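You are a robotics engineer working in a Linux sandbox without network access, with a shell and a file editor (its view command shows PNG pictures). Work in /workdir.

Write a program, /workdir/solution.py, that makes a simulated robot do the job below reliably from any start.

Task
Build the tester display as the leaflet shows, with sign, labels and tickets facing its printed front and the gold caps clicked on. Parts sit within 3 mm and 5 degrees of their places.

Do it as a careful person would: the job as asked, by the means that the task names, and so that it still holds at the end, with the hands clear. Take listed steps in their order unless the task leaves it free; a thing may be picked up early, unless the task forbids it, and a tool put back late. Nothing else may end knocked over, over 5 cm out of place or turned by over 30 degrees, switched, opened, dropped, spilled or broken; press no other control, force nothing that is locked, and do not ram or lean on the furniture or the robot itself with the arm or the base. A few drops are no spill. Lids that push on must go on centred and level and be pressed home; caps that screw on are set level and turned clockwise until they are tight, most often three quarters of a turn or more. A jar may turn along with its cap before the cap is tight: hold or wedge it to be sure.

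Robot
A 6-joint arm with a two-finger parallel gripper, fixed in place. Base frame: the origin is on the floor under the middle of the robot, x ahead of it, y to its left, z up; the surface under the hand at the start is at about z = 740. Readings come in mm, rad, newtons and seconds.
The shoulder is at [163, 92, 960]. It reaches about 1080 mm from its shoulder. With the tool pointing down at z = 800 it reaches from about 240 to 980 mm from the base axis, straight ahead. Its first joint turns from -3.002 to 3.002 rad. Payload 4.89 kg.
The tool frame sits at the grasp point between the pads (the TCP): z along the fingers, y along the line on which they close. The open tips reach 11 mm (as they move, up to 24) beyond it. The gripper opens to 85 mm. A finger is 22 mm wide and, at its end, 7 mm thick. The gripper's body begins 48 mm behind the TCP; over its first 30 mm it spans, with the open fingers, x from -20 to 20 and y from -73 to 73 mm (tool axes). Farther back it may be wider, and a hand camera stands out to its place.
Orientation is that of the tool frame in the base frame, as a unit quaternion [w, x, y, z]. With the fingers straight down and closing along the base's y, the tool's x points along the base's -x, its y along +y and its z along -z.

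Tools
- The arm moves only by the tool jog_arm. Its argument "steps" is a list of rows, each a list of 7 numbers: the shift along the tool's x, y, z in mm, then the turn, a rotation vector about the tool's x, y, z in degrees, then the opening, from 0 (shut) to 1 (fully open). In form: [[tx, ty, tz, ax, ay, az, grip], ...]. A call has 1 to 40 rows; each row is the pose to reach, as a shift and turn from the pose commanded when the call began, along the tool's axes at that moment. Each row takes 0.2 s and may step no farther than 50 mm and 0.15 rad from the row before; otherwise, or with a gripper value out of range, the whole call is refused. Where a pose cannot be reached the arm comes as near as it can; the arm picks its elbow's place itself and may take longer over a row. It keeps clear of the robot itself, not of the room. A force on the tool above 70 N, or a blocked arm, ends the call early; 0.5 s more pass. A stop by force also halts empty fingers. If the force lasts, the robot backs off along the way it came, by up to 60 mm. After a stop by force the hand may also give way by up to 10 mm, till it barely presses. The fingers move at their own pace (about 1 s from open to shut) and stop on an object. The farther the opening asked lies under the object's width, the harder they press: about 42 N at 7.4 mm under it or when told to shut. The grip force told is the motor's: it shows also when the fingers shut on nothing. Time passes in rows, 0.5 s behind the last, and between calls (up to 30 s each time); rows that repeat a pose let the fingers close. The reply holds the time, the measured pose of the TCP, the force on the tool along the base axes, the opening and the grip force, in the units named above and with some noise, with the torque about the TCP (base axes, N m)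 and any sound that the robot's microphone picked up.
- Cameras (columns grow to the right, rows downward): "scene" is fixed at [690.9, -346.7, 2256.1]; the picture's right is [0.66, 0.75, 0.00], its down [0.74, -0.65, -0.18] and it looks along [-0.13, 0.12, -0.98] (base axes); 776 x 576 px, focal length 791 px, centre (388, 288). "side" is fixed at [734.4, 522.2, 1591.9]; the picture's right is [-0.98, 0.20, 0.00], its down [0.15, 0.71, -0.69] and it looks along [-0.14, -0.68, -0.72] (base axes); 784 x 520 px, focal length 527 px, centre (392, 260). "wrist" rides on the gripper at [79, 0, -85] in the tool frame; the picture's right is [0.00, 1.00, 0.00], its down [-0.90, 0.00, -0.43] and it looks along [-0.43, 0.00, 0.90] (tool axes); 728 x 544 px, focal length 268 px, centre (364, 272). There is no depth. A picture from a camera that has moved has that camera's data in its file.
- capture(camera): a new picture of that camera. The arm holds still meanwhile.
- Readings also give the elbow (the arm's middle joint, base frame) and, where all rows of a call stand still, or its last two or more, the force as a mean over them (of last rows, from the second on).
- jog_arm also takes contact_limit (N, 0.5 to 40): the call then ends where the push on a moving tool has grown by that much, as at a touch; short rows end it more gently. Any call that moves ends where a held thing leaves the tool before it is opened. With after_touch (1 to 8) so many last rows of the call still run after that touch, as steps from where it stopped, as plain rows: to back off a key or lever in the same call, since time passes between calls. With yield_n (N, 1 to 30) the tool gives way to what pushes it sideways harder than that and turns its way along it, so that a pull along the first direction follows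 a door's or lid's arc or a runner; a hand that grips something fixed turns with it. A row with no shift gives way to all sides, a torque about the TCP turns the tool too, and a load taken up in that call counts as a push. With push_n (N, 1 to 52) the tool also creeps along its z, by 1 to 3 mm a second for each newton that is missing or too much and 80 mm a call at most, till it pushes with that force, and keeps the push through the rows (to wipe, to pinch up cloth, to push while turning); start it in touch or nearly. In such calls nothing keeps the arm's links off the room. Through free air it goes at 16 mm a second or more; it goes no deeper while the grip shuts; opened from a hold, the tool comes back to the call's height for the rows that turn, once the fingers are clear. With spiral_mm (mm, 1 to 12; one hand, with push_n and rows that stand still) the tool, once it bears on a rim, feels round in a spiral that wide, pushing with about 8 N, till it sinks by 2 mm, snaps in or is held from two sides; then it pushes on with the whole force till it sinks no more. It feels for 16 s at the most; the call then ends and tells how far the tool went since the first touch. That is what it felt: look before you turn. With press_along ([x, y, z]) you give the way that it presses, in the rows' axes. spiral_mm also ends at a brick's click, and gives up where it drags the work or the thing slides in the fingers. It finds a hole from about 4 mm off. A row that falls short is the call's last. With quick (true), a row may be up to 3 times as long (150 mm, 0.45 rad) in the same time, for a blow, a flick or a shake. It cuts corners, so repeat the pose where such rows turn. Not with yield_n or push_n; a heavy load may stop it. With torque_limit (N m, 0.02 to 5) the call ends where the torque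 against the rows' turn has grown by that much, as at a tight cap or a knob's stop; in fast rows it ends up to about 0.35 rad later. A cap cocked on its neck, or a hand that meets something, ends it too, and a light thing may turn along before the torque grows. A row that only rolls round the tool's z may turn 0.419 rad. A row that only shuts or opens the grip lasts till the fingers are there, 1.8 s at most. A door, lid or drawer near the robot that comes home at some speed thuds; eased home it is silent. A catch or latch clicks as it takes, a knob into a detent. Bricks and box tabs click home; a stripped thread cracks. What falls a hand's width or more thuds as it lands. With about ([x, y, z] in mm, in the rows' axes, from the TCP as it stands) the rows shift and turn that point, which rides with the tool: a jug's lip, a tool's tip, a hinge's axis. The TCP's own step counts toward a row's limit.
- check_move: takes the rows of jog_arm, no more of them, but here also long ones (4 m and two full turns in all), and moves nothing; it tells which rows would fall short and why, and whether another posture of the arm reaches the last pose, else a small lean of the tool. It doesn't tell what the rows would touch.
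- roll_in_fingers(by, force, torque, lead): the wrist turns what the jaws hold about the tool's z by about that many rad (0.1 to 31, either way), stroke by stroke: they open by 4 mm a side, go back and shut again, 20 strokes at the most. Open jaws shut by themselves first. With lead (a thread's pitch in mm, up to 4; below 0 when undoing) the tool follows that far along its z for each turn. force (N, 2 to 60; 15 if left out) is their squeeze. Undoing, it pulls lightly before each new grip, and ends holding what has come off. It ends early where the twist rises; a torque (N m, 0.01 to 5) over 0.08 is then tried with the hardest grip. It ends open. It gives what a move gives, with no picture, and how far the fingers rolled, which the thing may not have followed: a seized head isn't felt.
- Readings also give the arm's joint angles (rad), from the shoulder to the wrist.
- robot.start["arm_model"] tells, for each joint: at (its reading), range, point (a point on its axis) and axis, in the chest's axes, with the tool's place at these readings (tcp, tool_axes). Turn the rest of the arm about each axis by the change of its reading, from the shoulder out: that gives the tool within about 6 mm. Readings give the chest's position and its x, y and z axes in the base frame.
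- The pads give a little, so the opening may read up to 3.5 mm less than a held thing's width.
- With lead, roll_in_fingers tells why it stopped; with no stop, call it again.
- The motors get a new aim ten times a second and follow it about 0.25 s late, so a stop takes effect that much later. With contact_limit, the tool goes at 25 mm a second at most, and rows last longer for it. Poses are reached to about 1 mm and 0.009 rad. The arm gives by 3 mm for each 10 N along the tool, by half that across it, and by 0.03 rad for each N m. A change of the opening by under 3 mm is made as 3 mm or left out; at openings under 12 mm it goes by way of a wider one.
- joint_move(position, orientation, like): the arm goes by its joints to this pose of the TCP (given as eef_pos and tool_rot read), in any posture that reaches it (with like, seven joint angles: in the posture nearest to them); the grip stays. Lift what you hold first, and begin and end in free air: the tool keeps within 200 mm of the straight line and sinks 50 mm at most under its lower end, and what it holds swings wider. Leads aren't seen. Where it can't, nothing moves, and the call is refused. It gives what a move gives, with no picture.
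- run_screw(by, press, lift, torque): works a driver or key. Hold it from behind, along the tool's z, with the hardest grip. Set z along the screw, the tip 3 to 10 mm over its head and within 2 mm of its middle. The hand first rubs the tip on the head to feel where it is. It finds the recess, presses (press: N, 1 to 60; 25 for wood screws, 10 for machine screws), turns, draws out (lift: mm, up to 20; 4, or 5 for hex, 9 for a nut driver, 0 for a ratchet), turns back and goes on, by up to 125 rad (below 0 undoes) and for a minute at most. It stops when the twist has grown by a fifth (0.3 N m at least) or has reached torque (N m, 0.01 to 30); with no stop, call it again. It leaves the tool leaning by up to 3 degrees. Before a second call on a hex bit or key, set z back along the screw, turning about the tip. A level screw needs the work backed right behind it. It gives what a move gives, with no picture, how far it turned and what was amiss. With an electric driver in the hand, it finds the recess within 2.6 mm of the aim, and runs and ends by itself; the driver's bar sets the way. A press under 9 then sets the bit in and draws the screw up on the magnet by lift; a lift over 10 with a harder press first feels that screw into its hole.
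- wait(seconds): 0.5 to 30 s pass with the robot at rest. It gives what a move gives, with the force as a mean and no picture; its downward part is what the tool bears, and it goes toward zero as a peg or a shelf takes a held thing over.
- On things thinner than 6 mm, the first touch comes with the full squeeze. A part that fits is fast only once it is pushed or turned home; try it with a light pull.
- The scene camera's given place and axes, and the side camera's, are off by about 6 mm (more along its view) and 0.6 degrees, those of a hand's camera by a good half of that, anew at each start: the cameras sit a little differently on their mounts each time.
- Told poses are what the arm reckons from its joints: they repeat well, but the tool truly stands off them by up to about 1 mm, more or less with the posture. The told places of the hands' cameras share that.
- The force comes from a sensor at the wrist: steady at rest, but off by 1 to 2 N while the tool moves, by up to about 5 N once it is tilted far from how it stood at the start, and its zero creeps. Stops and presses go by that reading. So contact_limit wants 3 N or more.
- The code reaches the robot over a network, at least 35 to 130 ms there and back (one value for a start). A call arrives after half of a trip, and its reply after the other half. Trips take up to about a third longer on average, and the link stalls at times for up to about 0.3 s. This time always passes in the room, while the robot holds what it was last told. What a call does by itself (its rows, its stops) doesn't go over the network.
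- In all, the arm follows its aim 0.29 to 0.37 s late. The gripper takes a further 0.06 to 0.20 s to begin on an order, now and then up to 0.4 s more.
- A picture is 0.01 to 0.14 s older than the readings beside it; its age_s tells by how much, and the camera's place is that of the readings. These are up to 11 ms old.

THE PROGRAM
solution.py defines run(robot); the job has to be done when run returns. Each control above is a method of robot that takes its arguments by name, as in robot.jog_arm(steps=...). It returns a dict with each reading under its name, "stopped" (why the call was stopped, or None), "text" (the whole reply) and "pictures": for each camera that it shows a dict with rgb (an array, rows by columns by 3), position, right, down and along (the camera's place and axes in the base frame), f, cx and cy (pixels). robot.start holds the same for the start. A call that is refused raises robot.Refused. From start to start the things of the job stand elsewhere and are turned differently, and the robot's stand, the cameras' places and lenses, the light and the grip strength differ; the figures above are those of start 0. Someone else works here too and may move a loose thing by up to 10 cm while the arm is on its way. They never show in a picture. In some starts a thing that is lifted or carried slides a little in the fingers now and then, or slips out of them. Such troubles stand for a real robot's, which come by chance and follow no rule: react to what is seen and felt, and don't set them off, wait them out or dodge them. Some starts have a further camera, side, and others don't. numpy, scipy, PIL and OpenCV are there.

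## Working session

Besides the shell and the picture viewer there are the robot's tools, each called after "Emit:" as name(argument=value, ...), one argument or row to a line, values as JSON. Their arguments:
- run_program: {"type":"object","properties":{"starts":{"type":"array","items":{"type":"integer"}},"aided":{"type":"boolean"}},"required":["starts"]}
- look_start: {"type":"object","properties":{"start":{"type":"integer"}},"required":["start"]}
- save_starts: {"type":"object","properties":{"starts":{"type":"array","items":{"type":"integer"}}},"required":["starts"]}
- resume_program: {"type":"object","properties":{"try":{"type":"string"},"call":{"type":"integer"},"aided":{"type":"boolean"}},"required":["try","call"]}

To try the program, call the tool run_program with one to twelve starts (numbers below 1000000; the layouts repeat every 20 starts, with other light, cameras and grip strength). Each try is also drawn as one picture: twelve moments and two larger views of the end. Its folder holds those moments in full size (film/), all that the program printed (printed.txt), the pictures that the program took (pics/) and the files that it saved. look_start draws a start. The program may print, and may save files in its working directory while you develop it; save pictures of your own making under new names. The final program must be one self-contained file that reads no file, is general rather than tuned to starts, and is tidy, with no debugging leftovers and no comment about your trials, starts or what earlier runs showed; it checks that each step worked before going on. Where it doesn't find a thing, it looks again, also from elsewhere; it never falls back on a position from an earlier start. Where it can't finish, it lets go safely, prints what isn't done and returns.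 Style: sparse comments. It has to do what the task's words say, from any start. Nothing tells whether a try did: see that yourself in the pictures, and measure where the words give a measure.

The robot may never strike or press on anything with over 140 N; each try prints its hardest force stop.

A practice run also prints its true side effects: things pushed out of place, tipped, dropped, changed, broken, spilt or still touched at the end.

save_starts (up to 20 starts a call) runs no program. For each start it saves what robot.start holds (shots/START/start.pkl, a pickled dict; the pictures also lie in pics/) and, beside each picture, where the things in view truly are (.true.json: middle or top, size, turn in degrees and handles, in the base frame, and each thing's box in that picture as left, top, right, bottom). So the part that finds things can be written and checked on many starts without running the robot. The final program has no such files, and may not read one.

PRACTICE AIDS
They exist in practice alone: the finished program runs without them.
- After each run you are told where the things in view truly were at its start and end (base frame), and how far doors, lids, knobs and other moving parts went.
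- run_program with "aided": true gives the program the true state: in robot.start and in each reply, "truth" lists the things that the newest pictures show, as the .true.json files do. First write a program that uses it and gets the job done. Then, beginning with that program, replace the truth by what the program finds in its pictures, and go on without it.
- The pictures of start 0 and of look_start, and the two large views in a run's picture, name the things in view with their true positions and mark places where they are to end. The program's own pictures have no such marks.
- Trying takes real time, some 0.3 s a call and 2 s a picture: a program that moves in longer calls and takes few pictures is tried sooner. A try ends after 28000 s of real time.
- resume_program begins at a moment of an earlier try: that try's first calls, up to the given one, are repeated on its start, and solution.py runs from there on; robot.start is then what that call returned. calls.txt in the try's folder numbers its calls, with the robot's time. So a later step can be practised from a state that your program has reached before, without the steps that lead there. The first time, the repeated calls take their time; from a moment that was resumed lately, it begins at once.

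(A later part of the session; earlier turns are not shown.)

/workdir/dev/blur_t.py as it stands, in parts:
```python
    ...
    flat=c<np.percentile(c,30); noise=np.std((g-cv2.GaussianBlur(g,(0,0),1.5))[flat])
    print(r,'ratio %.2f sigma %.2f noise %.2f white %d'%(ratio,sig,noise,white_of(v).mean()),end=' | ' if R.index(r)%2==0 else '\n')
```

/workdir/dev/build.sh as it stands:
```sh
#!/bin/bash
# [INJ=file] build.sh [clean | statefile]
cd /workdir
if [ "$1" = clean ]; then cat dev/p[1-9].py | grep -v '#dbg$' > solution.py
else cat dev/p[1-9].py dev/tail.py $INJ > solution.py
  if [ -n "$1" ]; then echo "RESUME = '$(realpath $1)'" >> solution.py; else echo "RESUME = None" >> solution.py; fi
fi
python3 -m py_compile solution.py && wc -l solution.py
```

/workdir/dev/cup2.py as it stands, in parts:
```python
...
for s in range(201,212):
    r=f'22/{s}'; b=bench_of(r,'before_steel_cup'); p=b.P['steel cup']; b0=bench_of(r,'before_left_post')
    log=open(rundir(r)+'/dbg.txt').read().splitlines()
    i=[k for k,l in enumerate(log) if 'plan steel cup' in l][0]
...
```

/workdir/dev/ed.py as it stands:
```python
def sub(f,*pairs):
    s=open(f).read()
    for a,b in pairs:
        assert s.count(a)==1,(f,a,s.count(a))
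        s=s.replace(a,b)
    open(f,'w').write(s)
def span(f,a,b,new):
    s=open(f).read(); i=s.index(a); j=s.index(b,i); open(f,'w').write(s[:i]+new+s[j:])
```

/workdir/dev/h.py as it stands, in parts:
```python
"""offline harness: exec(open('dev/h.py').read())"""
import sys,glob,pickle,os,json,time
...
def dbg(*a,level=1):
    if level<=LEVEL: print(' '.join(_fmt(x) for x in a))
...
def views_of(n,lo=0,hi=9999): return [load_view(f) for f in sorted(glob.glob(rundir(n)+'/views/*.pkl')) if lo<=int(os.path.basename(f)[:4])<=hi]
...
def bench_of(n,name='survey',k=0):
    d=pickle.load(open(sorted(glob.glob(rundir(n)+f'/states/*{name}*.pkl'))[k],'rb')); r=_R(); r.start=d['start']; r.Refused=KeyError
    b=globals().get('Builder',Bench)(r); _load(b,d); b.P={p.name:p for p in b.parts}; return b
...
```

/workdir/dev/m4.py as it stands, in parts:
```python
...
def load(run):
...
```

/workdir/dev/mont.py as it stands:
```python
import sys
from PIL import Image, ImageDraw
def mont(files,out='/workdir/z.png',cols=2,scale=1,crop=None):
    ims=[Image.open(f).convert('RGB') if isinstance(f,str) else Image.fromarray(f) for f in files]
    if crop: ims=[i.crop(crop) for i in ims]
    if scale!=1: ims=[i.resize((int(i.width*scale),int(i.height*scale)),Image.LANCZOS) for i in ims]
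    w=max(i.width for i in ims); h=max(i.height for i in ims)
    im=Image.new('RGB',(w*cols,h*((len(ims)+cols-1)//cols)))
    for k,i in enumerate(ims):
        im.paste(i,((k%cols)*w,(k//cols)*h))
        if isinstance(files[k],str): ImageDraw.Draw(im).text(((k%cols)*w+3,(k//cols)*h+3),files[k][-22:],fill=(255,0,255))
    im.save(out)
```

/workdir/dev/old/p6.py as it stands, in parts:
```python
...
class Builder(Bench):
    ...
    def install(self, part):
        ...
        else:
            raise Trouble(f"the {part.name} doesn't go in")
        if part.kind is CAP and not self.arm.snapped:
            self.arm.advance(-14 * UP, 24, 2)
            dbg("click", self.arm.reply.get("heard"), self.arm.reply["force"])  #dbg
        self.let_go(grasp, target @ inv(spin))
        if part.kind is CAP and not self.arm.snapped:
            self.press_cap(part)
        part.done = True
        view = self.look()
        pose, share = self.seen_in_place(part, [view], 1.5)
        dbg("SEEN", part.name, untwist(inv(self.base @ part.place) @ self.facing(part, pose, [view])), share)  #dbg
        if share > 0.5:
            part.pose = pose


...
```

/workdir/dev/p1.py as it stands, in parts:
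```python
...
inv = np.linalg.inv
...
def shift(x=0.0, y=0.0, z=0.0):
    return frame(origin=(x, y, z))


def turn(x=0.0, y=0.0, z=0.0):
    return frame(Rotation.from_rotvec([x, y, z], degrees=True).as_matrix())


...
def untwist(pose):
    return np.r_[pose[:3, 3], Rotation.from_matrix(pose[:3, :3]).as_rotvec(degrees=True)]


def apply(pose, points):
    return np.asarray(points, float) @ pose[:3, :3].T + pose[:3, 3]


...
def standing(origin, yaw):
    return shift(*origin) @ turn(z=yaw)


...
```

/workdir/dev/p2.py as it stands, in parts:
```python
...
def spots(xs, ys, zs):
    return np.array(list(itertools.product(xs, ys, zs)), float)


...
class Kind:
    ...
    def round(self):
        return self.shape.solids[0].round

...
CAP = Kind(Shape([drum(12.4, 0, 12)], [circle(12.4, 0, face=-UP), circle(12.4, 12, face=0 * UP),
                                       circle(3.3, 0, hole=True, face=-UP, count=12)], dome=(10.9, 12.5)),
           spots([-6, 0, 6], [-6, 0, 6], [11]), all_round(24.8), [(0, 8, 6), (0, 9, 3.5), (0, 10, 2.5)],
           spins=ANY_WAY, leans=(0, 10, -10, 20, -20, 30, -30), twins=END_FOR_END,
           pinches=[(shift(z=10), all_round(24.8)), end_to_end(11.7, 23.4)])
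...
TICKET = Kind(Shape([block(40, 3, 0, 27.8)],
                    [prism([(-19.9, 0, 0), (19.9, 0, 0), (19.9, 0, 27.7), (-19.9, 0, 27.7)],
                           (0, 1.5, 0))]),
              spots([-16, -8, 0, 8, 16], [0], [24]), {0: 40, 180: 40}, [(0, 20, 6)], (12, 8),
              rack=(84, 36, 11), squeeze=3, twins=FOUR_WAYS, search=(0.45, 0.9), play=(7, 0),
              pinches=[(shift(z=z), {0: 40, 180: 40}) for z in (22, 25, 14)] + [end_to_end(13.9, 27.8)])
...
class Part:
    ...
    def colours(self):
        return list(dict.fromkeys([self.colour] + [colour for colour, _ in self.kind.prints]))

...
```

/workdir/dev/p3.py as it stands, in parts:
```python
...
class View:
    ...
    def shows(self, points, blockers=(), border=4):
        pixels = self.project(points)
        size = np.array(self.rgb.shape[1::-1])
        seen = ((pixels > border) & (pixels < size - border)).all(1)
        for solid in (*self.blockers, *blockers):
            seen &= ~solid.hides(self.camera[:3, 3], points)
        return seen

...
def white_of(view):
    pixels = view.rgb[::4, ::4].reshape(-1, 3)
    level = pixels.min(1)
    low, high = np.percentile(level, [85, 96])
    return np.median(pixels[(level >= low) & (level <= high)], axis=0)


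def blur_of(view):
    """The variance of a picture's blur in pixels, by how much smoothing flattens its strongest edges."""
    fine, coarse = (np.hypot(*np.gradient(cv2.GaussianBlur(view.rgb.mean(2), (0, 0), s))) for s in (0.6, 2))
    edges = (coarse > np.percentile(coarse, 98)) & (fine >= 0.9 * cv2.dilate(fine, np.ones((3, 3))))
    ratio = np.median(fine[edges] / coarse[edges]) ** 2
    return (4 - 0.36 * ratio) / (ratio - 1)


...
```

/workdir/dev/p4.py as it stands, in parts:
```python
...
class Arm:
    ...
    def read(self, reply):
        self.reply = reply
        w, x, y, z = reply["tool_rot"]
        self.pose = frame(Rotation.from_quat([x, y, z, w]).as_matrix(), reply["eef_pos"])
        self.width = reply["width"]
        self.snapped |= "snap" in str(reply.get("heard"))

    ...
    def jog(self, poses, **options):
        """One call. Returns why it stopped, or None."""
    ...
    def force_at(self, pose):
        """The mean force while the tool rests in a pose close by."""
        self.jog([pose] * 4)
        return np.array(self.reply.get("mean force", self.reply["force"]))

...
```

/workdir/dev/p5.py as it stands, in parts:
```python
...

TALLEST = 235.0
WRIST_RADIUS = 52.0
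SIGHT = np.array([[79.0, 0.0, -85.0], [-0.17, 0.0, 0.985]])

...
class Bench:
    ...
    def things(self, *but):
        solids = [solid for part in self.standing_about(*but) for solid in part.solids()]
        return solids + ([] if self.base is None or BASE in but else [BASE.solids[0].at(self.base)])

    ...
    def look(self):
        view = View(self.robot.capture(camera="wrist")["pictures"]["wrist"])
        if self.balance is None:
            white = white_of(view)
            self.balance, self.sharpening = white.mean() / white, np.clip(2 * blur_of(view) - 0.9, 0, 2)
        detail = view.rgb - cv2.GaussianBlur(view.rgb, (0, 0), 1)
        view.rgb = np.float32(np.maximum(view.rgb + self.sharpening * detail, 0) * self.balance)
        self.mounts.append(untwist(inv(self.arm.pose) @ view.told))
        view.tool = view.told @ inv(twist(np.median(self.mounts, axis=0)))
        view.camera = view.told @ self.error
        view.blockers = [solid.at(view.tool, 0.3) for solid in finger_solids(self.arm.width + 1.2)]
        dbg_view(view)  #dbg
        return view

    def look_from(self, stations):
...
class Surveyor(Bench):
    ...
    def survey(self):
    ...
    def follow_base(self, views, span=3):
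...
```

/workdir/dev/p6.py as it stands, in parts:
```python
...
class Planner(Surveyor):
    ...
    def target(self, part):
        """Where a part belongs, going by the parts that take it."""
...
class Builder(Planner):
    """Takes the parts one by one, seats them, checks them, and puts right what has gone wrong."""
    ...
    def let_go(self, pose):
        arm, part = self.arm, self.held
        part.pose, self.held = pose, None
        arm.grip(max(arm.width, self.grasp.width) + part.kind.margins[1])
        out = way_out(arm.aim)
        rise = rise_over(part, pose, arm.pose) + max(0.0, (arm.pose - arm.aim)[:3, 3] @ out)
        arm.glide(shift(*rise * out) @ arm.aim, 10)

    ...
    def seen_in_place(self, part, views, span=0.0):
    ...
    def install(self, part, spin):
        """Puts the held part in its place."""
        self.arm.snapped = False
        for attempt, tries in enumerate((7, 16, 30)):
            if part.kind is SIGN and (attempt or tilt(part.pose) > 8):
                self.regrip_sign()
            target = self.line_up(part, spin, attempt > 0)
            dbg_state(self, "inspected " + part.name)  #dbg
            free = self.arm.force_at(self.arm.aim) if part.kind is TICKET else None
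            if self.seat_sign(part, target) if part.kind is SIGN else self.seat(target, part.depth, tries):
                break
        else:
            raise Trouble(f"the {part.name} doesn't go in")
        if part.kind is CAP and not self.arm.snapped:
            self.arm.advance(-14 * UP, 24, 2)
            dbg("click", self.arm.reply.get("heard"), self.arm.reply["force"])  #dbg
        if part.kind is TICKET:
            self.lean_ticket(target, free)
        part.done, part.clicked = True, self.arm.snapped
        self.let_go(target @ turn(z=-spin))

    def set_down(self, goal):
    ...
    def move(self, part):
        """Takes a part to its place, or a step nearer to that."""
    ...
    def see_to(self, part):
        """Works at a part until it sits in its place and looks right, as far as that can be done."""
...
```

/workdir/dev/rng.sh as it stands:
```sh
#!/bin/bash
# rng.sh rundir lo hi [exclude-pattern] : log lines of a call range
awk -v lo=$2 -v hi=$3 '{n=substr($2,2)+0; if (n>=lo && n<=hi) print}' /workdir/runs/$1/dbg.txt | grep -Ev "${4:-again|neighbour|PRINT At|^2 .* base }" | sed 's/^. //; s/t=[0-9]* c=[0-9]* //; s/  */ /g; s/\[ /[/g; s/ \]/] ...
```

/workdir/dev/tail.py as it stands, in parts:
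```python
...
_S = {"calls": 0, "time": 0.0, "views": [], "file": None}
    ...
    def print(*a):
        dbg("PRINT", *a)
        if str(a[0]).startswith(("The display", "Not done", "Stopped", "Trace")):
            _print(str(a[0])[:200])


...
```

```bash
cd /workdir; export OMP_NUM_THREADS=1 OPENBLAS_NUM_THREADS=1; cat > dev/light_t.py <<'E'
exec(open('dev/h.py').read())
for d in sorted(sum([glob.glob(f'runs/{p}_*') for p in sys.argv[1:]],[])):
    r=d.split('/')[1].replace('_start','/')
    V=views_of(r,0,20)
    try: b=bench_of(r,'before_left_post')
    except Exception as e: print(r,e); continue
    s=b.P['sign']; pose=s.pose if s.pose is not None else b.mat@shift(-306,124.6,4)
    whites=[white_of(v).mean() for v in V[:9]]
    noise=np.median([np.median(np.abs(v.rgb.mean(2)-cv2.GaussianBlur(v.rgb.mean(2),(0,0),1.5))[v.rgb.mean(2)>0.6*white_of(v).mean()]) for v in V[:4]])
    C=[]
    for v in V[4:7]:
        v.camera=v.told@b.error
        p=apply(pose,spots(np.linspace(-20,80,20),[-1.5],[20,76,80])); p=p[v.shows(p,b.things(s))]
        if len(p): C.append(v.colours(p))
    c=np.median(np.vstack(C),0); h=cv2.cvtColor(np.float32(c)[None,None],cv2.COLOR_RGB2HSV)[0,0]
    loc=[l for l in open(d+'/dbg.txt') if 'located sign' in l][0].split()[-1]
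    print(r,'white',round(whites[0]),round(min(whites)),round(max(whites)),'noise %.2f'%noise,'sharp %.1f'%b.sharpening,'sign',c.round(),h.round(2),'rel %.2f'%(h[2]/np.median(whites)),'score',loc)
E
python3 dev/light_t.py 022 023 026
```

```text
022/200 white 181 174 213 noise 0.85 sharp 0.0 sign [30. 48. 41.] [156.9    0.36  47.76] rel 0.25 score 0.64
022/201 white 165 153 175 noise 1.78 sharp 0.0 sign [23. 39. 34.] [160.98   0.42  38.63] rel 0.23 score 0.74
022/202 white 175 160 180 noise 0.79 sharp 0.0 sign [25. 43. 37.] [161.8    0.41  42.55] rel 0.25 score 0.81
022/203 white 160 150 167 noise 1.54 sharp 0.0 sign [25. 41. 35.] [158.45   0.38  41.07] rel 0.26 score 0.59
022/204 white 213 213 245 noise 0.72 sharp 0.0 sign [37. 58. 51.] [160.09   0.37  58.12] rel 0.26 score 0.76
022/205 white 172 156 173 noise 1.31 sharp 0.0 sign [23. 39. 33.] [158.25   0.4   38.8 ] rel 0.24 score 0.81
022/206 white 159 151 173 noise 1.14 sharp 0.0 sign [23. 40. 34.] [158.96   0.41  39.64] rel 0.24 score 0.80
022/207 white 126 122 138 noise 1.82 sharp 0.0 sign [17. 29. 25.] [159.     0.43  29.22] rel 0.23 score 0.76
022/208 white 201 166 201 noise 0.99 sharp 0.0 sign [29. 46. 40.] [158.     0.38  46.36] rel 0.25 score 0.64
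022/209 white 164 141 171 noise 0.90 sharp 0.0 sign [23. 39. 34.] [159.83   0.4   39.28] rel 0.24 score 0.62
022/210 white 154 149 184 noise 0.95 sharp 0.0 sign [20. 34. 29.] [158.41   0.42  33.9 ] rel 0.21 score 0.76
022/211 white 192 187 218 noise 0.91 sharp 0.0 sign [30. 49. 43.] [159.64   0.38  49.13] rel 0.25 score 0.75
023/212 white 167 157 182 noise 1.11 sharp 1.1 sign [23. 40. 33.] [154.26   0.42  40.  ] rel 0.24 score 0.67
023/213 white 148 139 162 noise 1.83 sharp 0.0 sign [20. 34. 28.] [152.32   0.41  34.  ] rel 0.23 score 0.82
023/214 white 139 134 157 noise 1.61 sharp 0.0 sign [17. 32. 27.] [161.18   0.46  31.8 ] rel 0.22 score 0.85
023/215 white 152 150 181 noise 0.95 sharp 0.4 sign [22. 38. 32.] [159.84   0.41  37.57] rel 0.22 score 0.73
023/216 white 217 187 218 noise 2.19 sharp 0.5 sign [30. 52. 46.] [162.89   0.41  51.81] rel 0.26 score 0.73
023/217 white 175 162 199 noise 1.71 sharp 0.1 sign [28. 46. 40.] [159.2    0.38  45.96] rel 0.26 score 0.75
023/218 white 211 185 211 noise 0.84 sharp 0.0 sign [31. 50. 43.] [157.09   0.39  50.08] rel 0.26 score 0.80
023/219 white 222 207 237 noise 2.87 sharp 0.8 sign [33. 55. 49.] [163.09   0.4   55.47] rel 0.25 score 0.72
023/220 white 216 208 229 noise 1.69 sharp 1.1 sign [33. 54. 47.] [160.17   0.39  53.66] rel 0.25 score 0.68
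023/221 white 182 173 199 noise 0.98 sharp 0.0 sign [29. 48. 42.] [162.26   0.4   47.65] rel 0.26 score 0.80
023/224 white 168 159 189 noise 1.07 sharp 0.0 sign [26. 43. 36.] [156.82   0.39  42.9 ] rel 0.25 score 0.80
023/228 white 152 142 170 noise 1.39 sharp 0.7 sign [21. 36. 32.] [161.26   0.43  36.45] rel 0.24 score 0.73
026/240 white 192 175 202 noise 1.93 sharp 0.0 sign [28. 46. 40.] [160.42   0.39  45.68] rel 0.24 score 0.79
026/241 white 204 186 217 noise 1.97 sharp 0.0 sign [33. 54. 48.] [162.77   0.38  53.82] rel 0.26 score 0.81
026/242 white 160 141 173 noise 0.99 sharp 0.3 sign [21. 36. 31.] [159.64   0.43  35.93] rel 0.24 score 0.74
026/243 white 152 142 159 noise 2.79 sharp 1.1 sign [20. 34. 28.] [154.64   0.42  33.82] rel 0.23 score 0.69
026/244 white 183 179 203 noise 1.03 sharp 0.0 sign [29. 48. 42.] [159.94   0.39  47.89] rel 0.26 score 0.79
026/245 white 178 158 188 noise 1.12 sharp 0.4 sign [25. 41. 36.] [160.07   0.4   41.44] rel 0.24 score 0.74
026/246 white 172 157 179 noise 1.92 sharp 0.0 sign [24. 39. 34.] [159.76   0.4   39.37] rel 0.24 score 0.78
026/247 white 202 181 214 noise 1.68 sharp 0.0 sign [31. 49. 42.] [157.23   0.37  49.37] rel 0.24 score 0.77
026/248 white 195 174 205 noise 2.63 sharp 1.3 sign [25. 43. 36.] [156.32   0.4   42.51] rel 0.23 score 0.69
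026/249 white 161 158 178 noise 0.68 sharp 0.0 sign [26. 42. 36.] [158.31   0.39  42.02] rel 0.26 score 0.80
026/250 white 148 148 170 noise 1.57 sharp 1.1 sign [21. 37. 30.] [155.58   0.42  36.61] rel 0.23 score 0.67
026/251 white 111 105 120 noise 0.98 sharp 0.1 sign [14. 25. 20.] [153.24   0.45  24.81] rel 0.22 score 0.19
```

```bash
cd /workdir; python3 - <<'E'
exec(open('/workdir/dev/ed.py').read())
sub('dev/p5.py',('''            white = white_of(view)
            self.balance, self.sharpening = white.mean() / white, np.clip(2 * blur_of(view) - 0.9, 0, 2)
''','''            self.balance, self.sharpening = WHITE / white_of(view), np.clip(2 * blur_of(view) - 0.9, 0, 2)
'''),('''TALLEST = 235.0
''','''TALLEST = 235.0
WHITE = 180.0  # the level to which white is brought in the hand camera's pictures
'''))
E
cat dev/surv_t.py; N=100 W=190 dev/rng.sh 026_start245 176 222 "again|neighbour|travel|marks|^2 .* base "
```

```text
exec(open('dev/h.py').read())
LEVEL=0
for key in sys.argv[1:]:
    b=bench_of(key,'before_left_post'); old={p.name:p.pose for p in b.parts}
    V=views_of(key,0,40)[:9]
    for v in V: v.camera=v.told@b.error
    for p in b.parts: p.pose=p.home=None
    b.surveyed=False; out=[]; low=(9,'')
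    order = (SHELF, POST, SIGN, TESTER, SUPPORT, POT, CAP, TICKET, CUP)
    for p in sorted(b.parts,key=lambda p:order.index(p.kind)):
        pose,score=b.locate(p,V); p.pose=pose if score>.42 else None
        low=min(low,(round(score,2),p.name))
        d=99 if pose is None else min(norm((pose-old[q.name])[:3,3]) for q in b.parts if q.kind is p.kind and q.colour==p.colour)
        if d>3: out.append(f'{p.name} {d:.0f} {score:.2f}')
    print(key,low,out,flush=True)
#176 jog 1 {} [-0.34 -0.43 -0.16 0.12 0.05 0.03] [-0.10 -0.10 -0.30] 0.00 34.70 None 
#177 jog 4 {'contact_limit': 4} [0.09 0.41 -0.02 0.1 0.17 0.03] [0.50 0.30 0.60] 0.00 34.80 stopped in row 4: the force on the tool changed by as much as was asked; the commanded pos 
#178 jog 12 {'push_n': 32, 'press_along': [0.17334670359345922, 0.0006495144475742714, 0.9848606492718975]} [0.11 -0.81 1.81 0.95 -0.19 -0.17] [-0.20 0.10 31.80] 0.00 32.80 None snap
#179 jog 5 {} [3.68 0.01 20.37 0.12 0.05 0.03] [0.50 0.10 -1.10] 0.00 34.70 None 
#179 top press 32 True [-2.89 0.16 -17.62 0.16 0.07 0.04]
#180 jog 1 {} [0.11 0.03 0.08 0 0 -0.] [0.40 0.20 -1.40] 0.00 34.40 None 
#181 SEEN left cap [-0.04 -0.61 -0.14 0.05 0.02 0.] 0.83 1
#182 jog 1 {} [0.11 0.03 0.08 0 0 -0.] [0.50 0.10 -0.90] 0.00 34.60 None 
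#182 plan right cap width 24.80 slants 0.00 0.00 yaw 80.00 goal 0 [101. 136. 218. 0 0. 0.] 0.94
#183 jog 1 {} [0.11 0.03 0.08 0 0 -0.] [0.60 0.40 -1.20] 38.90 0.10 None 
#184 jog 17 {} [-0.06 0.66 -0.13 0.03 -0.11 0.23] [1.20 0.30 0.20] 38.90 0.00 None 
#185 hover [-0.27 0.14 -0.08 0 0. 0.] 0.81
#186 jog 1 {} [0.37 0.72 -0.41 -0.11 -0.03 -0.24] [0.50 -0.10 -0.20] 38.90 0.20 None 
#187 jog 1 {} [0.19 0.32 -0.21 0.03 0.01 -0.18] [0.70 -0.10 -0.40] 38.90 0.00 None 
#188 jog 6 {'contact_limit': 6} [-0.1 -0.13 -0.33 0.03 0.01 -0.18] [0.70 -0.60 -0.30] 38.90 0.10 None 
#189 jog 1 {} [0.34 0.58 -0.43 0.03 -0.11 -0.24] [0.60 0.00 0.00] 38.90 0.00 None 
#190 jog 1 {} [0.02 0.14 -0.52 -0.12 -0.01 -0.18] [0.30 -0.20 -0.20] 38.90 0.10 None 
#191 jog 1 {} [-0.12 0.17 -0.52 0.03 -0.08 -0.18] [0.50 -0.30 -0.20] 24.80 38.10 None 
#191 gripped 24.80 [0.50 -0.30 -0.20] [-0.28 -0.1 -0.63 0.03 -0.11 -0.24]
#192 jog 6 {} [0.07 0.42 -0.02 -0.12 -0.01 -0.18] [0.50 0.00 -0.90] 24.80 37.20 None 
#193 jog 25 {} [-0.19 -0.38 -0.13 0.01 0.4 0.13] [0.90 -0.50 0.70] 24.80 37.00 None 
#194 in hand [0.16 -0.01 0.04 0.01 -0.04 -0.] [0.75 0.73 0.69 0.46 -0.10 -0.12 0.49] 24.80
#194 host right post [0.02 0.1 0.02 -0.16 0.1 -0.93] 0.84
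#195 jog 1 {} [-0.14 -0.09 -0.2 -0.09 -0.15 0.13] [0.90 -0.60 0.20] 24.80 37.20 None 
#196 jog 4 {'contact_limit': 4} [-0.08 -0.18 0.38 -0.07 -0.11 0.1] [0.20 0.20 0.30] 24.80 37.40 None 
#197 jog 1 {} [-0.08 -0.18 0.08 -0.09 -0.15 0.13] [0.30 -0.20 0.40] 24.80 37.20 None 
#198 jog 7 {'contact_limit': 4} [-0.25 -0.39 0 -0.07 -0.11 0.1] [0.60 0.10 0.50] 24.80 38.10 stopped in row 7: the force on the tool changed by as much as was asked; the commanded pos 
#198 descent [0.00 0.00] 1.32 [0.60 0.10 0.50] None
#199 jog 7 {'contact_limit': 24} [-0.45 -0.28 0 0.15 -0.04 0.1] [0.70 -0.60 2.10] 24.80 37.10 stopped in row 7: the force on the tool changed by as much as was asked; the commanded pos 
#199 click None [0.70 -0.60 2.10]
#200 jog 1 {} [-0.45 -0.28 0.9 0.15 -0.04 0.1] [0.50 -0.40 -0.20] 36.80 0.00 None snap
#201 jog 6 {} [-0.27 0.34 1.01 0.26 -0.01 0.1] [0.30 0.20 -0.70] 36.80 0.00 None 
#202 jog 1 {} [-0.2 0.25 0.1 0.09 -0.04 0.07] [0.70 0.20 -0.70] 36.80 0.10 None 
#203 SEEN right cap [-0.58 -0.15 1.12 0.02 0.02 -0.] 0.88 1
#203 PRINT The right cap hasn't clicked.
#204 jog 32 {} [0.56 -0.34 -0.26 0.16 0.16 -0.21] [1.20 -0.50 0.00] 36.80 0.20 None 
#205 jog 1 {} [0.42 -0.26 -0.19 0.12 0.12 -0.16] [1.30 -1.00 0.10] 0.00 34.60 None 
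#206 jog 2 {} [-0.07 0.34 -0.14 0.16 0.16 -0.21] [0.40 -0.60 0.70] 0.00 35.40 None 
#207 jog 4 {'contact_limit': 4} [-0.27 0.53 0.05 0.12 0.12 -0.16] [0.80 -0.40 0.90] 0.00 33.10 stopped in row 4: the force on the tool changed by as much as was asked; the commanded pos 
#208 jog 12 {'push_n': 32, 'press_along': [0.1729812791975037, 0.0008576701657548248, 0.9849247389770863]} [-0.5 0.51 0.59 -0.65 -0.19 -0.09] [0.50 -0.60 31.70] 0.00 32.60 None 
#209 jog 5 {} [3.25 0.03 17.91 0.18 0.03 -0.25] [1.10 -0.40 -0.80] 0.00 34.20 None 
#209 top press 32 False [-3.37 0.1 -19.67 0.22 0.07 -0.3]
#210 jog 1 {} [-0.1 0.56 -0.04 -0.24 -0.19 0.4] [0.50 -0.40 0.20] 0.00 35.00 None 
#211 jog 1 {} [-0.05 0.69 0.07 -0.18 -0.14 0.3] [0.20 -0.40 0.10] 0.00 34.80 None 
#212 jog 4 {'contact_limit': 4} [0.15 0.33 -0.03 -0.09 -0.08 0.29] [0.80 -0.60 1.00] 0.00 35.20 stopped in row 4: the force on the tool changed by as much as was asked; the commanded pos 
#213 jog 12 {'push_n': 50, 'press_along': [0.1744768658258224, -0.0013360919004794026, 0.984660366903244]} [-0.09 1.04 0.52 -1.54 -0.62 0.42] [1.10 -0.70 49.20] 0.00 32.90 None 
#214 jog 6 {} [5.35 -0.22 29.52 -0.19 -0.14 0.21] [1.20 -0.90 -0.90] 0.00 34.60 None 
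#214 top press 50 False [-3.14 -0.43 -18.69 -0.25 -0.19 0.31]
#215 jog 1 {} [0.11 -0.03 0.08 0 0. -0.] [1.30 -0.60 -0.50] 0.00 34.90 None 
#216 SEEN right cap [0.71 0.06 1.09 0.03 0 0.] 0.91 1
#216 PRINT The right cap hasn't clicked.
#217 jog 1 {} [0.15 0.17 0.5 0.16 0.16 -0.21] [0.50 -0.20 -0.30] 0.00 34.50 None 
#218 jog 1 {} [0.02 0.25 0.28 0.12 0.12 -0.16] [0.60 -0.20 -0.10] 0.00 34.60 None 
#219 jog 2 {} [0.13 0.36 0.09 0.16 0.16 -0.21] [0.90 -0.50 0.40] 0.00 34.80 None 
#220 jog 4 {'contact_limit': 4} [-0.18 0.45 0.03 0.12 0.12 -0.16] [1.10 -1.00 0.80] 0.00 34.40 stopped in row 4: the force on the tool changed by as much as was asked; the commanded pos 
#221 jog 12 {'push_n': 32, 'press_along': [0.1729812791975037, 0.0008576701657548248, 0.9849247389770863]} [-0.05 0.54 0.62 -0.58 -0.28 -0.09] [1.10 -0.90 32.40] 0.00 33.10 None 
#222 jog 5 {} [3.48 0.14 18.37 0.12 0.12 -0.16] [0.70 -0.60 -1.40] 0.00 34.70 None 
#222 top press 32 False [-3.09 0.22 -19.14 0.16 0.16 -0.21]
```

```bash
cd /workdir; awk '/^#199 /,/^#201 /' runs/026_start245/texts.txt | grep -Ev "chest|elbow|joint" | cut -c1-260 | head -30; for d in runs/026_start24* runs/023_start21*; do echo $(basename $d) $(grep -E "SEEN (left|right) cap| click |top press" $d/dbg.txt | head -9 | sed -E 's/^. #[0-9]+ t=[0-9]+ c=[0-9]+ //; s/SEEN (l|r)[a-z]+ cap \[ *[-0-9.]+ +[-0-9.]+ +([-0-9.]+).*/\1z=\2/; s/click (snap|None).*/c:\1/; s/top press ([0-9]+) (True|False).*/p\1:\2/' | tr '\n' ' '); done; grep -h "heard" runs/02[236]*/texts.txt | sort | uniq -c | sort -rn | head; grep -hE "snap" runs/0{17,18,22,23,26}*/dbg.txt | grep " jog " | sed -E 's/.* jog [0-9]+ (\{[^,}]*).*/\1/' | sort | uniq -c
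```

```text
#199 time: 386.2
eef_pos: [627.4, -550.2, 994.8]
tool_rot: [0.001, -0.3, 0.954, -0.001]
force: [0.7, -0.6, 2.1]
moment: [0.08, 0.11, -0.01]
width: 24.8
grip_force: 37.1
stopped in row 7: the force on the tool changed by as much as was asked; the commanded pose now lies on the row's line, as far along as the tool got
#200 time: 387.4
eef_pos: [627.4, -550.2, 993.9]
tool_rot: [0.001, -0.3, 0.954, -0.001]
force: [0.5, -0.4, -0.2]
mean force: [0.62, -0.4, 0.14]
moment: [0.05, 0.06, -0.01]
width: 36.8
grip_force: 0.0
heard: snap
#201 time: 389.3
026_start240 c:snap lz=-0.65 c:snap rz=0.26 lz=-0.1 rz=-0.45
026_start241 c:snap lz=0.57 c:snap rz=0.25 lz=0.99 rz=-0.
026_start242 c:snap lz=-0.15 c:snap rz=-0.07 lz=-0.39 rz=-0.38
026_start243 c:snap lz=-0.61 c:snap rz=-0.86 lz=0.19 rz=0.52 lz=-0.6 rz=-0.46
026_start244 c:snap lz=-0.04 c:None rz=1.01 p32:True rz=0.11 lz=-0.31 rz=-0.21
026_start245 c:None lz=0.45 p32:True lz=-0.14 c:None rz=1.12 p32:False p50:False rz=1.09
026_start246 c:snap lz=-0.26 c:snap rz=0.12 lz=-0.2 rz=0.31
026_start247 c:snap lz=0.73 c:None rz=1.64 p32:True rz=0.38 lz=0.52 rz=-0.47
026_start248 c:None lz=-0.1 p32:True lz=-0.74 c:snap rz=-0.28 lz=-0.04 rz=0.06 lz=0.07
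026_start249 c:None lz=0.54 p32:True lz=-0.29 c:snap rz=0.09 lz=-0.38 rz=-0.13
023_start212 c:None lz=-0.08 p32:True lz=-1.05 c:snap rz=-0.78 lz=-0.6 rz=-1.15 lz=-0.36
023_start213 c:snap lz=0.75 c:snap rz=-0.04 lz=0.19 rz=-0.27
023_start214 c:None lz=1.21 p32:True lz=0.52 c:snap rz=0.05 lz=0.73 rz=-0.46 lz=0.43
023_start215 c:snap lz=0.24 c:snap rz=-0.43 lz=-0.26 rz=0.3 lz=-0.4 rz=0.73
023_start216 c:snap lz=-0.77 c:snap rz=-0.56 lz=0.28 rz=-0.16
023_start217 c:None lz=0.33 p32:True lz=-0.29 c:snap rz=-0.56 lz=-0.69 rz=-0.89
023_start218 c:None lz=0.85 p32:True lz=0.07 c:snap rz=0.4 lz=-0.41 rz=0.17
023_start219 c:None lz=1.12 p32:True lz=-0.61 c:snap rz=0.2 lz=-0.5 rz=0.28 lz=-0.41
     70 heard: snap
      2 heard: thud
      1 {
     75 {'contact_limit': 24
      1 {'contact_limit': 4
     17 {'push_n': 32
```

```bash
cd /workdir; python3 - <<'E'
exec(open('/workdir/dev/ed.py').read())
sub('dev/p6.py',('''        part.done, part.clicked = True, self.arm.snapped
        self.let_go(target @ turn(z=-spin))
''','''        part.done = True
        self.let_go(target @ turn(z=-spin))
        part.clicked = part.kind is CAP and self.arm.snapped
'''))
E
cat > dev/lean_t.py <<'E'
import glob,pickle,sys,os,re
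for d in sorted(sum([glob.glob('/workdir/runs/'+p+'_*') for p in sys.argv[1:]],[])):
    T={int(os.path.basename(f)[:4]):f for f in glob.glob(d+'/truth/*.pkl')}
    def true(n,c):
        for k in sorted(T):
            if k>=n:
                for t in pickle.load(open(T[k],'rb')):
                    if t['name']==c+' name ticket': return t['tilt']
    row=None; out=[]
    for l in open(d+'/dbg.txt'):
        w=l.replace('[',' ').replace(']',' ').split()
        if len(w)<6 or not w[1].startswith('#'): continue
        n=int(w[1][1:]); w=w[4:]
        if w[0]=='plan' and w[2]=='ticket': row=dict(c=w[1],sl=w[6]+'/'+w[7],push=[],seen=[]); out.append(row)
        elif row is None: continue
        elif w[:2]==['in','hand']: row['hand']=w[2:8]
        elif w[0]=='descent': row['z']=w[3]; row['tries']=row.get('tries',0)+1
        elif w[0]=='lean': row['push'].append(float(w[2])); row['pose']=w[3:9]; row['n']=n
        elif w[0]=='SEEN' and w[2]=='ticket':
            r=[o for o in out if o['c']==w[1]]
            if r: r[-1]['seen'].append(f"{float(w[6]):.1f}/{w[10]}:{true(n,w[1])}")
    for r in out:
        if r['push']: p=[float(x) for x in r['pose']]; print(d[-3:],r['c'][:3],r['sl'].replace('.00',''),'t%d'%r['tries'],'z',r['z'],'push',len(r['push']),'%.1f %.1f %.1f'%(r['push'][0],max(r['push']),r['push'][-1]),'y %.1f z %.1f rx %.1f rz %.1f'%(p[1],p[2],p[3],p[5]),'|',' '.join(r['seen']))
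E
python3 dev/lean_t.py 026
```

```text
240 gre 0/0 t1 z -0.00 push 12 -1.3 3.3 3.3 y 0.3 z 0.6 rx -2.8 rz -0.1 | -3.7/1:3 -3.4/5:3
240 blu 0/0 t3 z 0.30 push 7 -1.5 1.8 1.8 y 0.7 z -0.5 rx -2.6 rz 0.0 | -3.5/1:3 -2.7/5:3
240 bro 0/0 t1 z -0.39 push 8 -2.8 1.6 1.6 y 0.2 z -0.1 rx -2.6 rz -0.2 | 4.2/1:3 4.2/3:3
240 bro 4.22/0 t1 z -0.23 push 8 -3.7 1.0 1.0 y 0.8 z -0.2 rx -2.5 rz -0.1 | -4.2/1:3 -3.1/3:3 -3.1/5:3
241 gre 0/0 t1 z 0.22 push 4 -0.5 2.2 2.2 y -0.3 z 0.2 rx -2.7 rz 0.0 | -3.4/1:4 -4.0/5:4
241 blu 0/0 t1 z -0.15 push 7 -0.2 2.4 2.4 y 0.1 z 0.3 rx -2.3 rz -0.0 | -4.3/1:5 -4.9/3:5
241 blu 4.91/0 t1 z -0.87 push 5 -0.4 1.6 1.6 y 0.2 z -0.8 rx -2.4 rz 0.1 | -3.2/1:3 -2.6/5:3
241 bro 0/0 t1 z -0.47 push 6 -0.7 1.6 1.6 y 0.4 z -0.4 rx -2.7 rz -0.1 | -3.1/1:4 -3.3/5:4
242 gre 0/0 t1 z 0.11 push 6 -2.3 2.1 2.1 y 0.3 z 0.1 rx -2.7 rz 0.0 | -4.5/1:3 -4.1/3:3
242 gre 4.08/0 t1 z -0.38 push 5 -0.9 2.1 2.1 y 0.2 z 0.4 rx -2.8 rz -0.2 | -3.7/1:3 -2.9/5:3
242 blu 0/0 t1 z -0.35 push 11 -2.8 2.8 1.0 y 0.4 z -0.2 rx -2.5 rz -0.2 | -3.1/1:2 -2.1/5:2
242 bro 0/0 t1 z -0.46 push 6 -0.9 2.0 2.0 y 0.7 z -0.3 rx -2.6 rz 0.2 | -4.3/1:3 -3.8/3:3 -2.9/5:3
243 gre 0/0 t4 z 1.60 push 5 -0.6 2.1 2.1 y 0.4 z 0.1 rx -2.3 rz -0.0 | -4.9/1:4 -4.2/3:4
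243 gre 4.16/0 t1 z -0.28 push 9 -1.7 2.0 2.0 y 0.7 z -0.1 rx -2.7 rz 0.2 | -4.9/1:3 -3.5/3:3 -2.9/5:3 -2.7/5:3
243 blu 0/0 t1 z -0.58 push 6 -2.9 2.3 2.3 y 0.5 z -0.3 rx -2.9 rz 0.1 | -5.2/1:4 -4.6/3:4
243 blu 4.64/0 t1 z -0.55 push 5 -2.0 1.3 1.3 y 0.5 z -0.5 rx -2.5 rz 0.0 | -3.8/1:2 -2.0/5:2 -1.9/5:2
243 bro 0.28/0.13 t1 z -6.88 push 1 0.8 0.8 0.8 y -0.4 z -5.8 rx -2.7 rz -0.3 | 3.5/1:5 5.0/5:5 5.5/1:5 4.4/3:5
243 bro 4.40/0 t6 z 0.10 push 9 -4.5 1.1 1.1 y 0.9 z -0.9 rx -2.7 rz 0.0 | -4.6/1:3 -3.2/3:3 -3.0/5:3
244 gre 0/0 t1 z -0.17 push 8 -2.2 2.9 1.1 y 0.4 z 0.2 rx -2.5 rz 0.0 | -2.0/1:2 -2.1/5:2
244 blu 0/0 t1 z 0.41 push 8 -3.2 0.8 0.8 y 0.4 z 0.9 rx -2.5 rz 0.3 | -3.6/1:3 -2.5/5:3
244 bro 0/0 t1 z -0.09 push 12 -1.9 3.0 3.0 y 0.3 z 0.4 rx -3.0 rz 0.1 | -6.2/1:7 -6.3/3:7
244 bro 6.34/0 t1 z -0.10 push 7 -3.4 2.6 0.8 y 0.5 z -0.2 rx -2.6 rz 0.0 | -3.3/1:3 -2.5/5:3
245 gre 0/0 t1 z 0.01 push 5 0.1 1.9 1.9 y 0.1 z 0.5 rx -2.8 rz -0.2 | -4.3/1:3 -4.2/3:3
245 gre 4.22/0 t1 z -0.71 push 6 -2.8 2.5 2.5 y 0.2 z -0.4 rx -2.9 rz -0.0 | -1.7/1:2 -2.4/5:2 -2.2/5:2
245 blu 0/0 t1 z -0.14 push 6 -2.5 1.7 1.7 y 0.6 z -0.1 rx -2.5 rz -0.0 | -3.9/1:3 -2.3/5:3 -2.7/5:3
245 bro 0/0 t1 z -0.57 push 12 -4.1 3.2 0.3 y 0.5 z -0.2 rx -2.6 rz 0.1 | -4.3/1:3 -3.5/3:3 -2.5/5:3 -2.7/5:3
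246 gre 0/0 t1 z 0.17 push 12 -1.2 3.0 2.6 y 0.1 z 0.3 rx -2.6 rz -0.1 | -4.5/1:4 -5.0/3:4
246 gre 5.01/0 t1 z -0.31 push 6 -2.0 1.0 1.0 y 0.6 z -0.2 rx -2.4 rz 0.0 | -3.4/1:2 -2.5/5:2
246 blu 0/0 t1 z -0.38 push 4 -0.5 1.1 1.1 y 0.7 z 0.0 rx -2.3 rz -0.1 | -3.4/1:3 -2.4/5:3
246 bro 0/0 t1 z -0.15 push 8 -0.3 2.5 2.5 y 0.6 z 0.4 rx -2.8 rz -0.1 | -5.0/1:6 -5.7/3:6
246 bro 5.69/0 t1 z -0.02 push 7 -3.2 1.8 1.8 y 0.9 z -0.1 rx -2.6 rz 0.1 | -3.2/1:3 -2.7/5:3
247 gre 0/0 t1 z -0.45 push 5 0.0 1.1 1.1 y 0.5 z 0.2 rx -2.4 rz -0.0 | 3.5/1:3 3.5/5:3
247 blu 0/0 t1 z -0.08 push 8 -3.3 1.4 1.4 y 0.5 z 0.6 rx -2.7 rz 0.0 | -3.9/1:3 -2.6/5:3
247 bro 0/0 t1 z -0.79 push 12 -0.8 2.8 0.7 y 0.6 z -0.3 rx -2.6 rz -0.1 | 3.7/1:4 3.9/5:4
248 gre 0/0 t1 z 1.62 push 8 -4.1 1.7 1.7 y 1.0 z -0.8 rx -2.6 rz 0.0 | -4.9/1:3 -4.2/3:3
248 gre 4.27/0 t1 z -0.45 push 4 -1.8 2.1 2.1 y 0.1 z -0.2 rx -2.2 rz 0.1 | 3.6/1:5 4.9/5:5 4.3/1:5 4.0/3:5 4.7/5:5 3.8/1:5
248 blu 0/0 t1 z -0.62 push 6 -2.3 2.2 2.2 y 0.4 z -0.2 rx -2.9 rz -0.2 | -4.9/1:4 -5.5/3:4
248 blu 5.48/0 t1 z -0.71 push 8 -2.2 3.1 1.3 y 0.5 z -0.5 rx -2.5 rz 0.0 | 1.9/1:3 4.0/5:3 3.8/5:3
248 bro 0/0 t1 z -0.49 push 6 -3.1 1.5 1.5 y 0.5 z 0.2 rx -2.3 rz 0.2 | -5.4/1:3 -3.4/3:3 -2.9/5:3 -2.7/5:3
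249 gre 0/0 t1 z -0.45 push 4 -0.6 0.8 0.8 y 0.2 z 0.1 rx -2.6 rz -0.0 | -3.2/1:3 -3.1/5:3
249 blu 0/0 t1 z 0.09 push 5 -2.1 1.7 1.7 y 0.3 z 0.2 rx -2.5 rz 0.0 | -3.4/1:3 -3.0/5:3
249 bro 0/0 t1 z 0.12 push 5 -2.6 1.6 1.6 y 0.2 z -0.0 rx -2.6 rz 0.2 | -4.2/1:3 -3.3/3:3 -3.1/5:3
250 gre 0/0 t1 z -0.26 push 5 -2.5 0.7 0.7 y 0.8 z -0.2 rx -2.3 rz -0.1 | -4.9/1:3 -3.6/3:3 -2.8/5:3
250 blu 0/0 t3 z 1.30 push 10 -3.0 2.8 1.1 y 0.9 z -0.8 rx -2.5 rz 0.0 | -5.5/1:3 -3.0/3:3 -2.1/5:3
250 bro 0/0 t1 z -0.75 push 7 -2.2 1.7 1.7 y 0.5 z -0.3 rx -2.6 rz -0.0 | -5.9/1:4 -4.0/3:4
250 bro 4.05/0 t1 z -0.84 push 12 -3.0 2.7 0.5 y 0.2 z 0.1 rx -2.6 rz -0.2 | -4.3/1:2 -2.7/3:2 -1.9/5:2
```

```bash
cd /workdir; cat > dev/inject4.py <<'E'


def _wedge(self, target, free):
    arm, (limit, servo) = self.arm, _S["variant"]
    axis = standing((arm.aim @ self.hold)[:3, 3], 0)
    m0 = np.array(arm.reply["moment"])
    stopped = arm.jog([axis @ turn(z=a) @ inv(axis) @ arm.aim for a in np.arange(0.25, 4.6, 0.25)], torque_limit=limit)
    dbg("WEDGE", stopped, untwist(inv(target) @ arm.pose @ self.hold), arm.reply["moment"] - m0)
    back, step = target[:3, 1], 0.0
    for _ in range(8 if servo else 1):
        push = (free - arm.force_at(shift(*step * back) @ arm.aim)) @ back
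        dbg("lean", step, push, untwist(inv(target) @ arm.pose @ self.hold), arm.reply["moment"] - m0)
        if abs(push) < 0.9:
            break
        step = np.clip(-push / 7, -0.3, 0.3)


def _build(self):
    self.survey()
    tickets = [p for p in self.parts if p.kind is TICKET]
    for variant in ((0.1, 0), (0.1, 1), (0.25, 1), (0.05, 0), (0.25, 0)):
        _S["variant"] = variant
        for p in tickets:
            p.done = False
            try:
                self.move(p)
            except Trouble as t:
                dbg("TROUBLE", t)
                self.upset = True
                self.see_to(p)
        self.robot.wait(seconds=30)
        views = self.look_from([(apply(self.base, (x, -78, 10)), 150, yaw, 30) for x, yaw in ((-64, -60), (0, 60))])
        self.follow_base(views)
        T = {t["name"].split()[0]: t for t in _S["truth"] if "ticket" in t["name"]}
        for p in tickets:
            p.pose, share = self.seen_in_place(p, views, 1.5)
            t = T.get(p.colour)
            dbg("RESULT", variant, p.colour, "true", t and t["tilt"], "seen", untwist(inv(self.base @ p.place) @ p.pose), share)
    self.parts = tickets


Builder.lean_ticket, Builder.build = _wedge, _build
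E
INJ=dev/inject4.py dev/build.sh; N=30 W=170 dev/rng.sh 026_start243 594 626 "again|neighbour|travel|marks|^2 .* base "
```

```text
2607 solution.py
#594 jog 1 {} [0.18 -0.2 0.23 0.01 0.06 -0.] [0.40 -0.10 -0.80] 47.90 0.10 None 
#594 plan brown ticket width 40 slants 0.00 0.00 yaw -0.00 goal 0 [27. -10. 18. 0 0 0.] 0.58
#595 jog 1 {} [0.18 -0.2 0.23 0.01 0.06 -0.] [0.30 0.00 -0.50] 52.10 0.00 None 
#596 jog 16 {} [-0.04 0.19 0.6 -0.23 0.34 -0.11] [0.40 0.10 0.20] 52.10 0.10 None 
#598 jog 3 {} [-0.21 0.12 -0.1 0.11 -0.04 -0.11] [0.50 0.50 -0.80] 52.10 0.00 None 
#599 hover [-0.09 -0.32 -0.27 0 0. 0.22] 0.91
#600 jog 1 {} [0.67 0.24 0.22 0.02 -0.26 0.11] [0.50 0.20 -0.20] 52.10 0.10 None 
#601 jog 1 {} [-0.37 -0.01 0.17 0.01 -0.19 0.08] [0.30 0.20 -0.20] 52.10 0.00 None 
#602 jog 1 {} [-0.78 -0.16 0.17 0.01 -0.19 0.08] [0.40 0.00 -0.60] 52.10 0.10 None 
#603 jog 1 {} [0.22 0.28 0.17 0.16 -0.13 0.08] [0.40 -0.80 -0.40] 52.10 0.00 None 
#604 jog 4 {'contact_limit': 6} [-0.21 0.14 -0.24 0.16 -0.13 0.08] [0.10 0.30 0.50] 52.10 0.00 None 
#605 jog 1 {} [0.39 0.24 0.21 0.17 -0.19 0.11] [0.10 0.20 0.10] 52.10 0.00 None 
#606 jog 1 {} [-0.43 0.06 0.46 -0.02 -0.21 0.08] [0.20 0.80 0.50] 52.10 0.10 None 
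#607 jog 1 {} [-0.85 -0.11 0.46 0.13 -0.15 0.08] [-0.10 0.40 0.20] 52.10 0.10 None 
#608 jog 1 {} [-0.22 -0.59 0.46 -0.02 -0.21 0.08] [0.80 0.50 -0.20] 52.10 0.10 None 
#609 jog 1 {} [0.14 0.04 0.16 0.13 -0.15 0.08] [0.40 0.20 -0.40] 39.90 18.20 None 
#609 gripped 39.90 [0.40 0.20 -0.40] [0.81 0.1 0.21 0.17 -0.19 0.11]
#610 jog 6 {} [-0.43 -0.26 0.56 0.13 -0.15 0.08] [1.00 0.50 -0.60] 39.90 18.00 None 
#611 jog 9 {} [0.34 0.34 0.18 -0.15 0.19 -0.23] [-0.50 -0.40 -0.10] 39.90 18.10 None 
#612 in hand [0.19 0.1 -12.39 0.04 -0.13 0.01] [0.38 0.30 0.21 0.41 -0.10 -0.12 -0.25] 39.90
#612 plan brown ticket width 40 slants 0.28 0.13 yaw -0.01 goal None [26. -10. 18. 0 0 0.] 0.01
#613 jog 1 {} [-0.11 -0.14 0.25 -0.23 -0.05 -0.22] [0.10 -0.10 -0.40] 39.90 18.70 None 
#614 in hand [0.09 0.19 -0.24 0.04 -0.02 0.01] [0.59 0.42 -0.06 -0.08 -0.10 -0.12 -0.25] 39.90
#615 jog 4 {} [0.06 -0.11 0.19 -0.13 0.07 -0.16] [0.20 0.20 -0.20] 39.90 18.80 None 
#616 jog 1 {} [0.03 0.13 0.19 -0.22 0.04 -0.25] [0.40 0.30 -0.50] 39.90 18.50 None 
#617 jog 3 {'contact_limit': 4} [0.24 0.34 -0.01 -0.17 0.03 -0.18] [0.50 0.30 -0.60] 39.90 18.60 None 
#618 jog 1 {} [0.17 0.41 -0.01 -0.22 0.04 0.27] [0.10 0.60 -0.50] 39.90 18.30 None 
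#619 jog 12 {'contact_limit': 4} [-0.29 -0.26 -0.11 -0.17 0.03 0.2] [0.40 -0.20 -0.20] 39.90 18.70 None 
#619 descent [0.00 0.00] -6.88 [0.40 -0.20 -0.20] None
#620 jog 1 {} [0.02 -0.44 -0.71 0.14 0.24 0.27] [0.30 0.50 0.40] 39.90 18.30 None 
```

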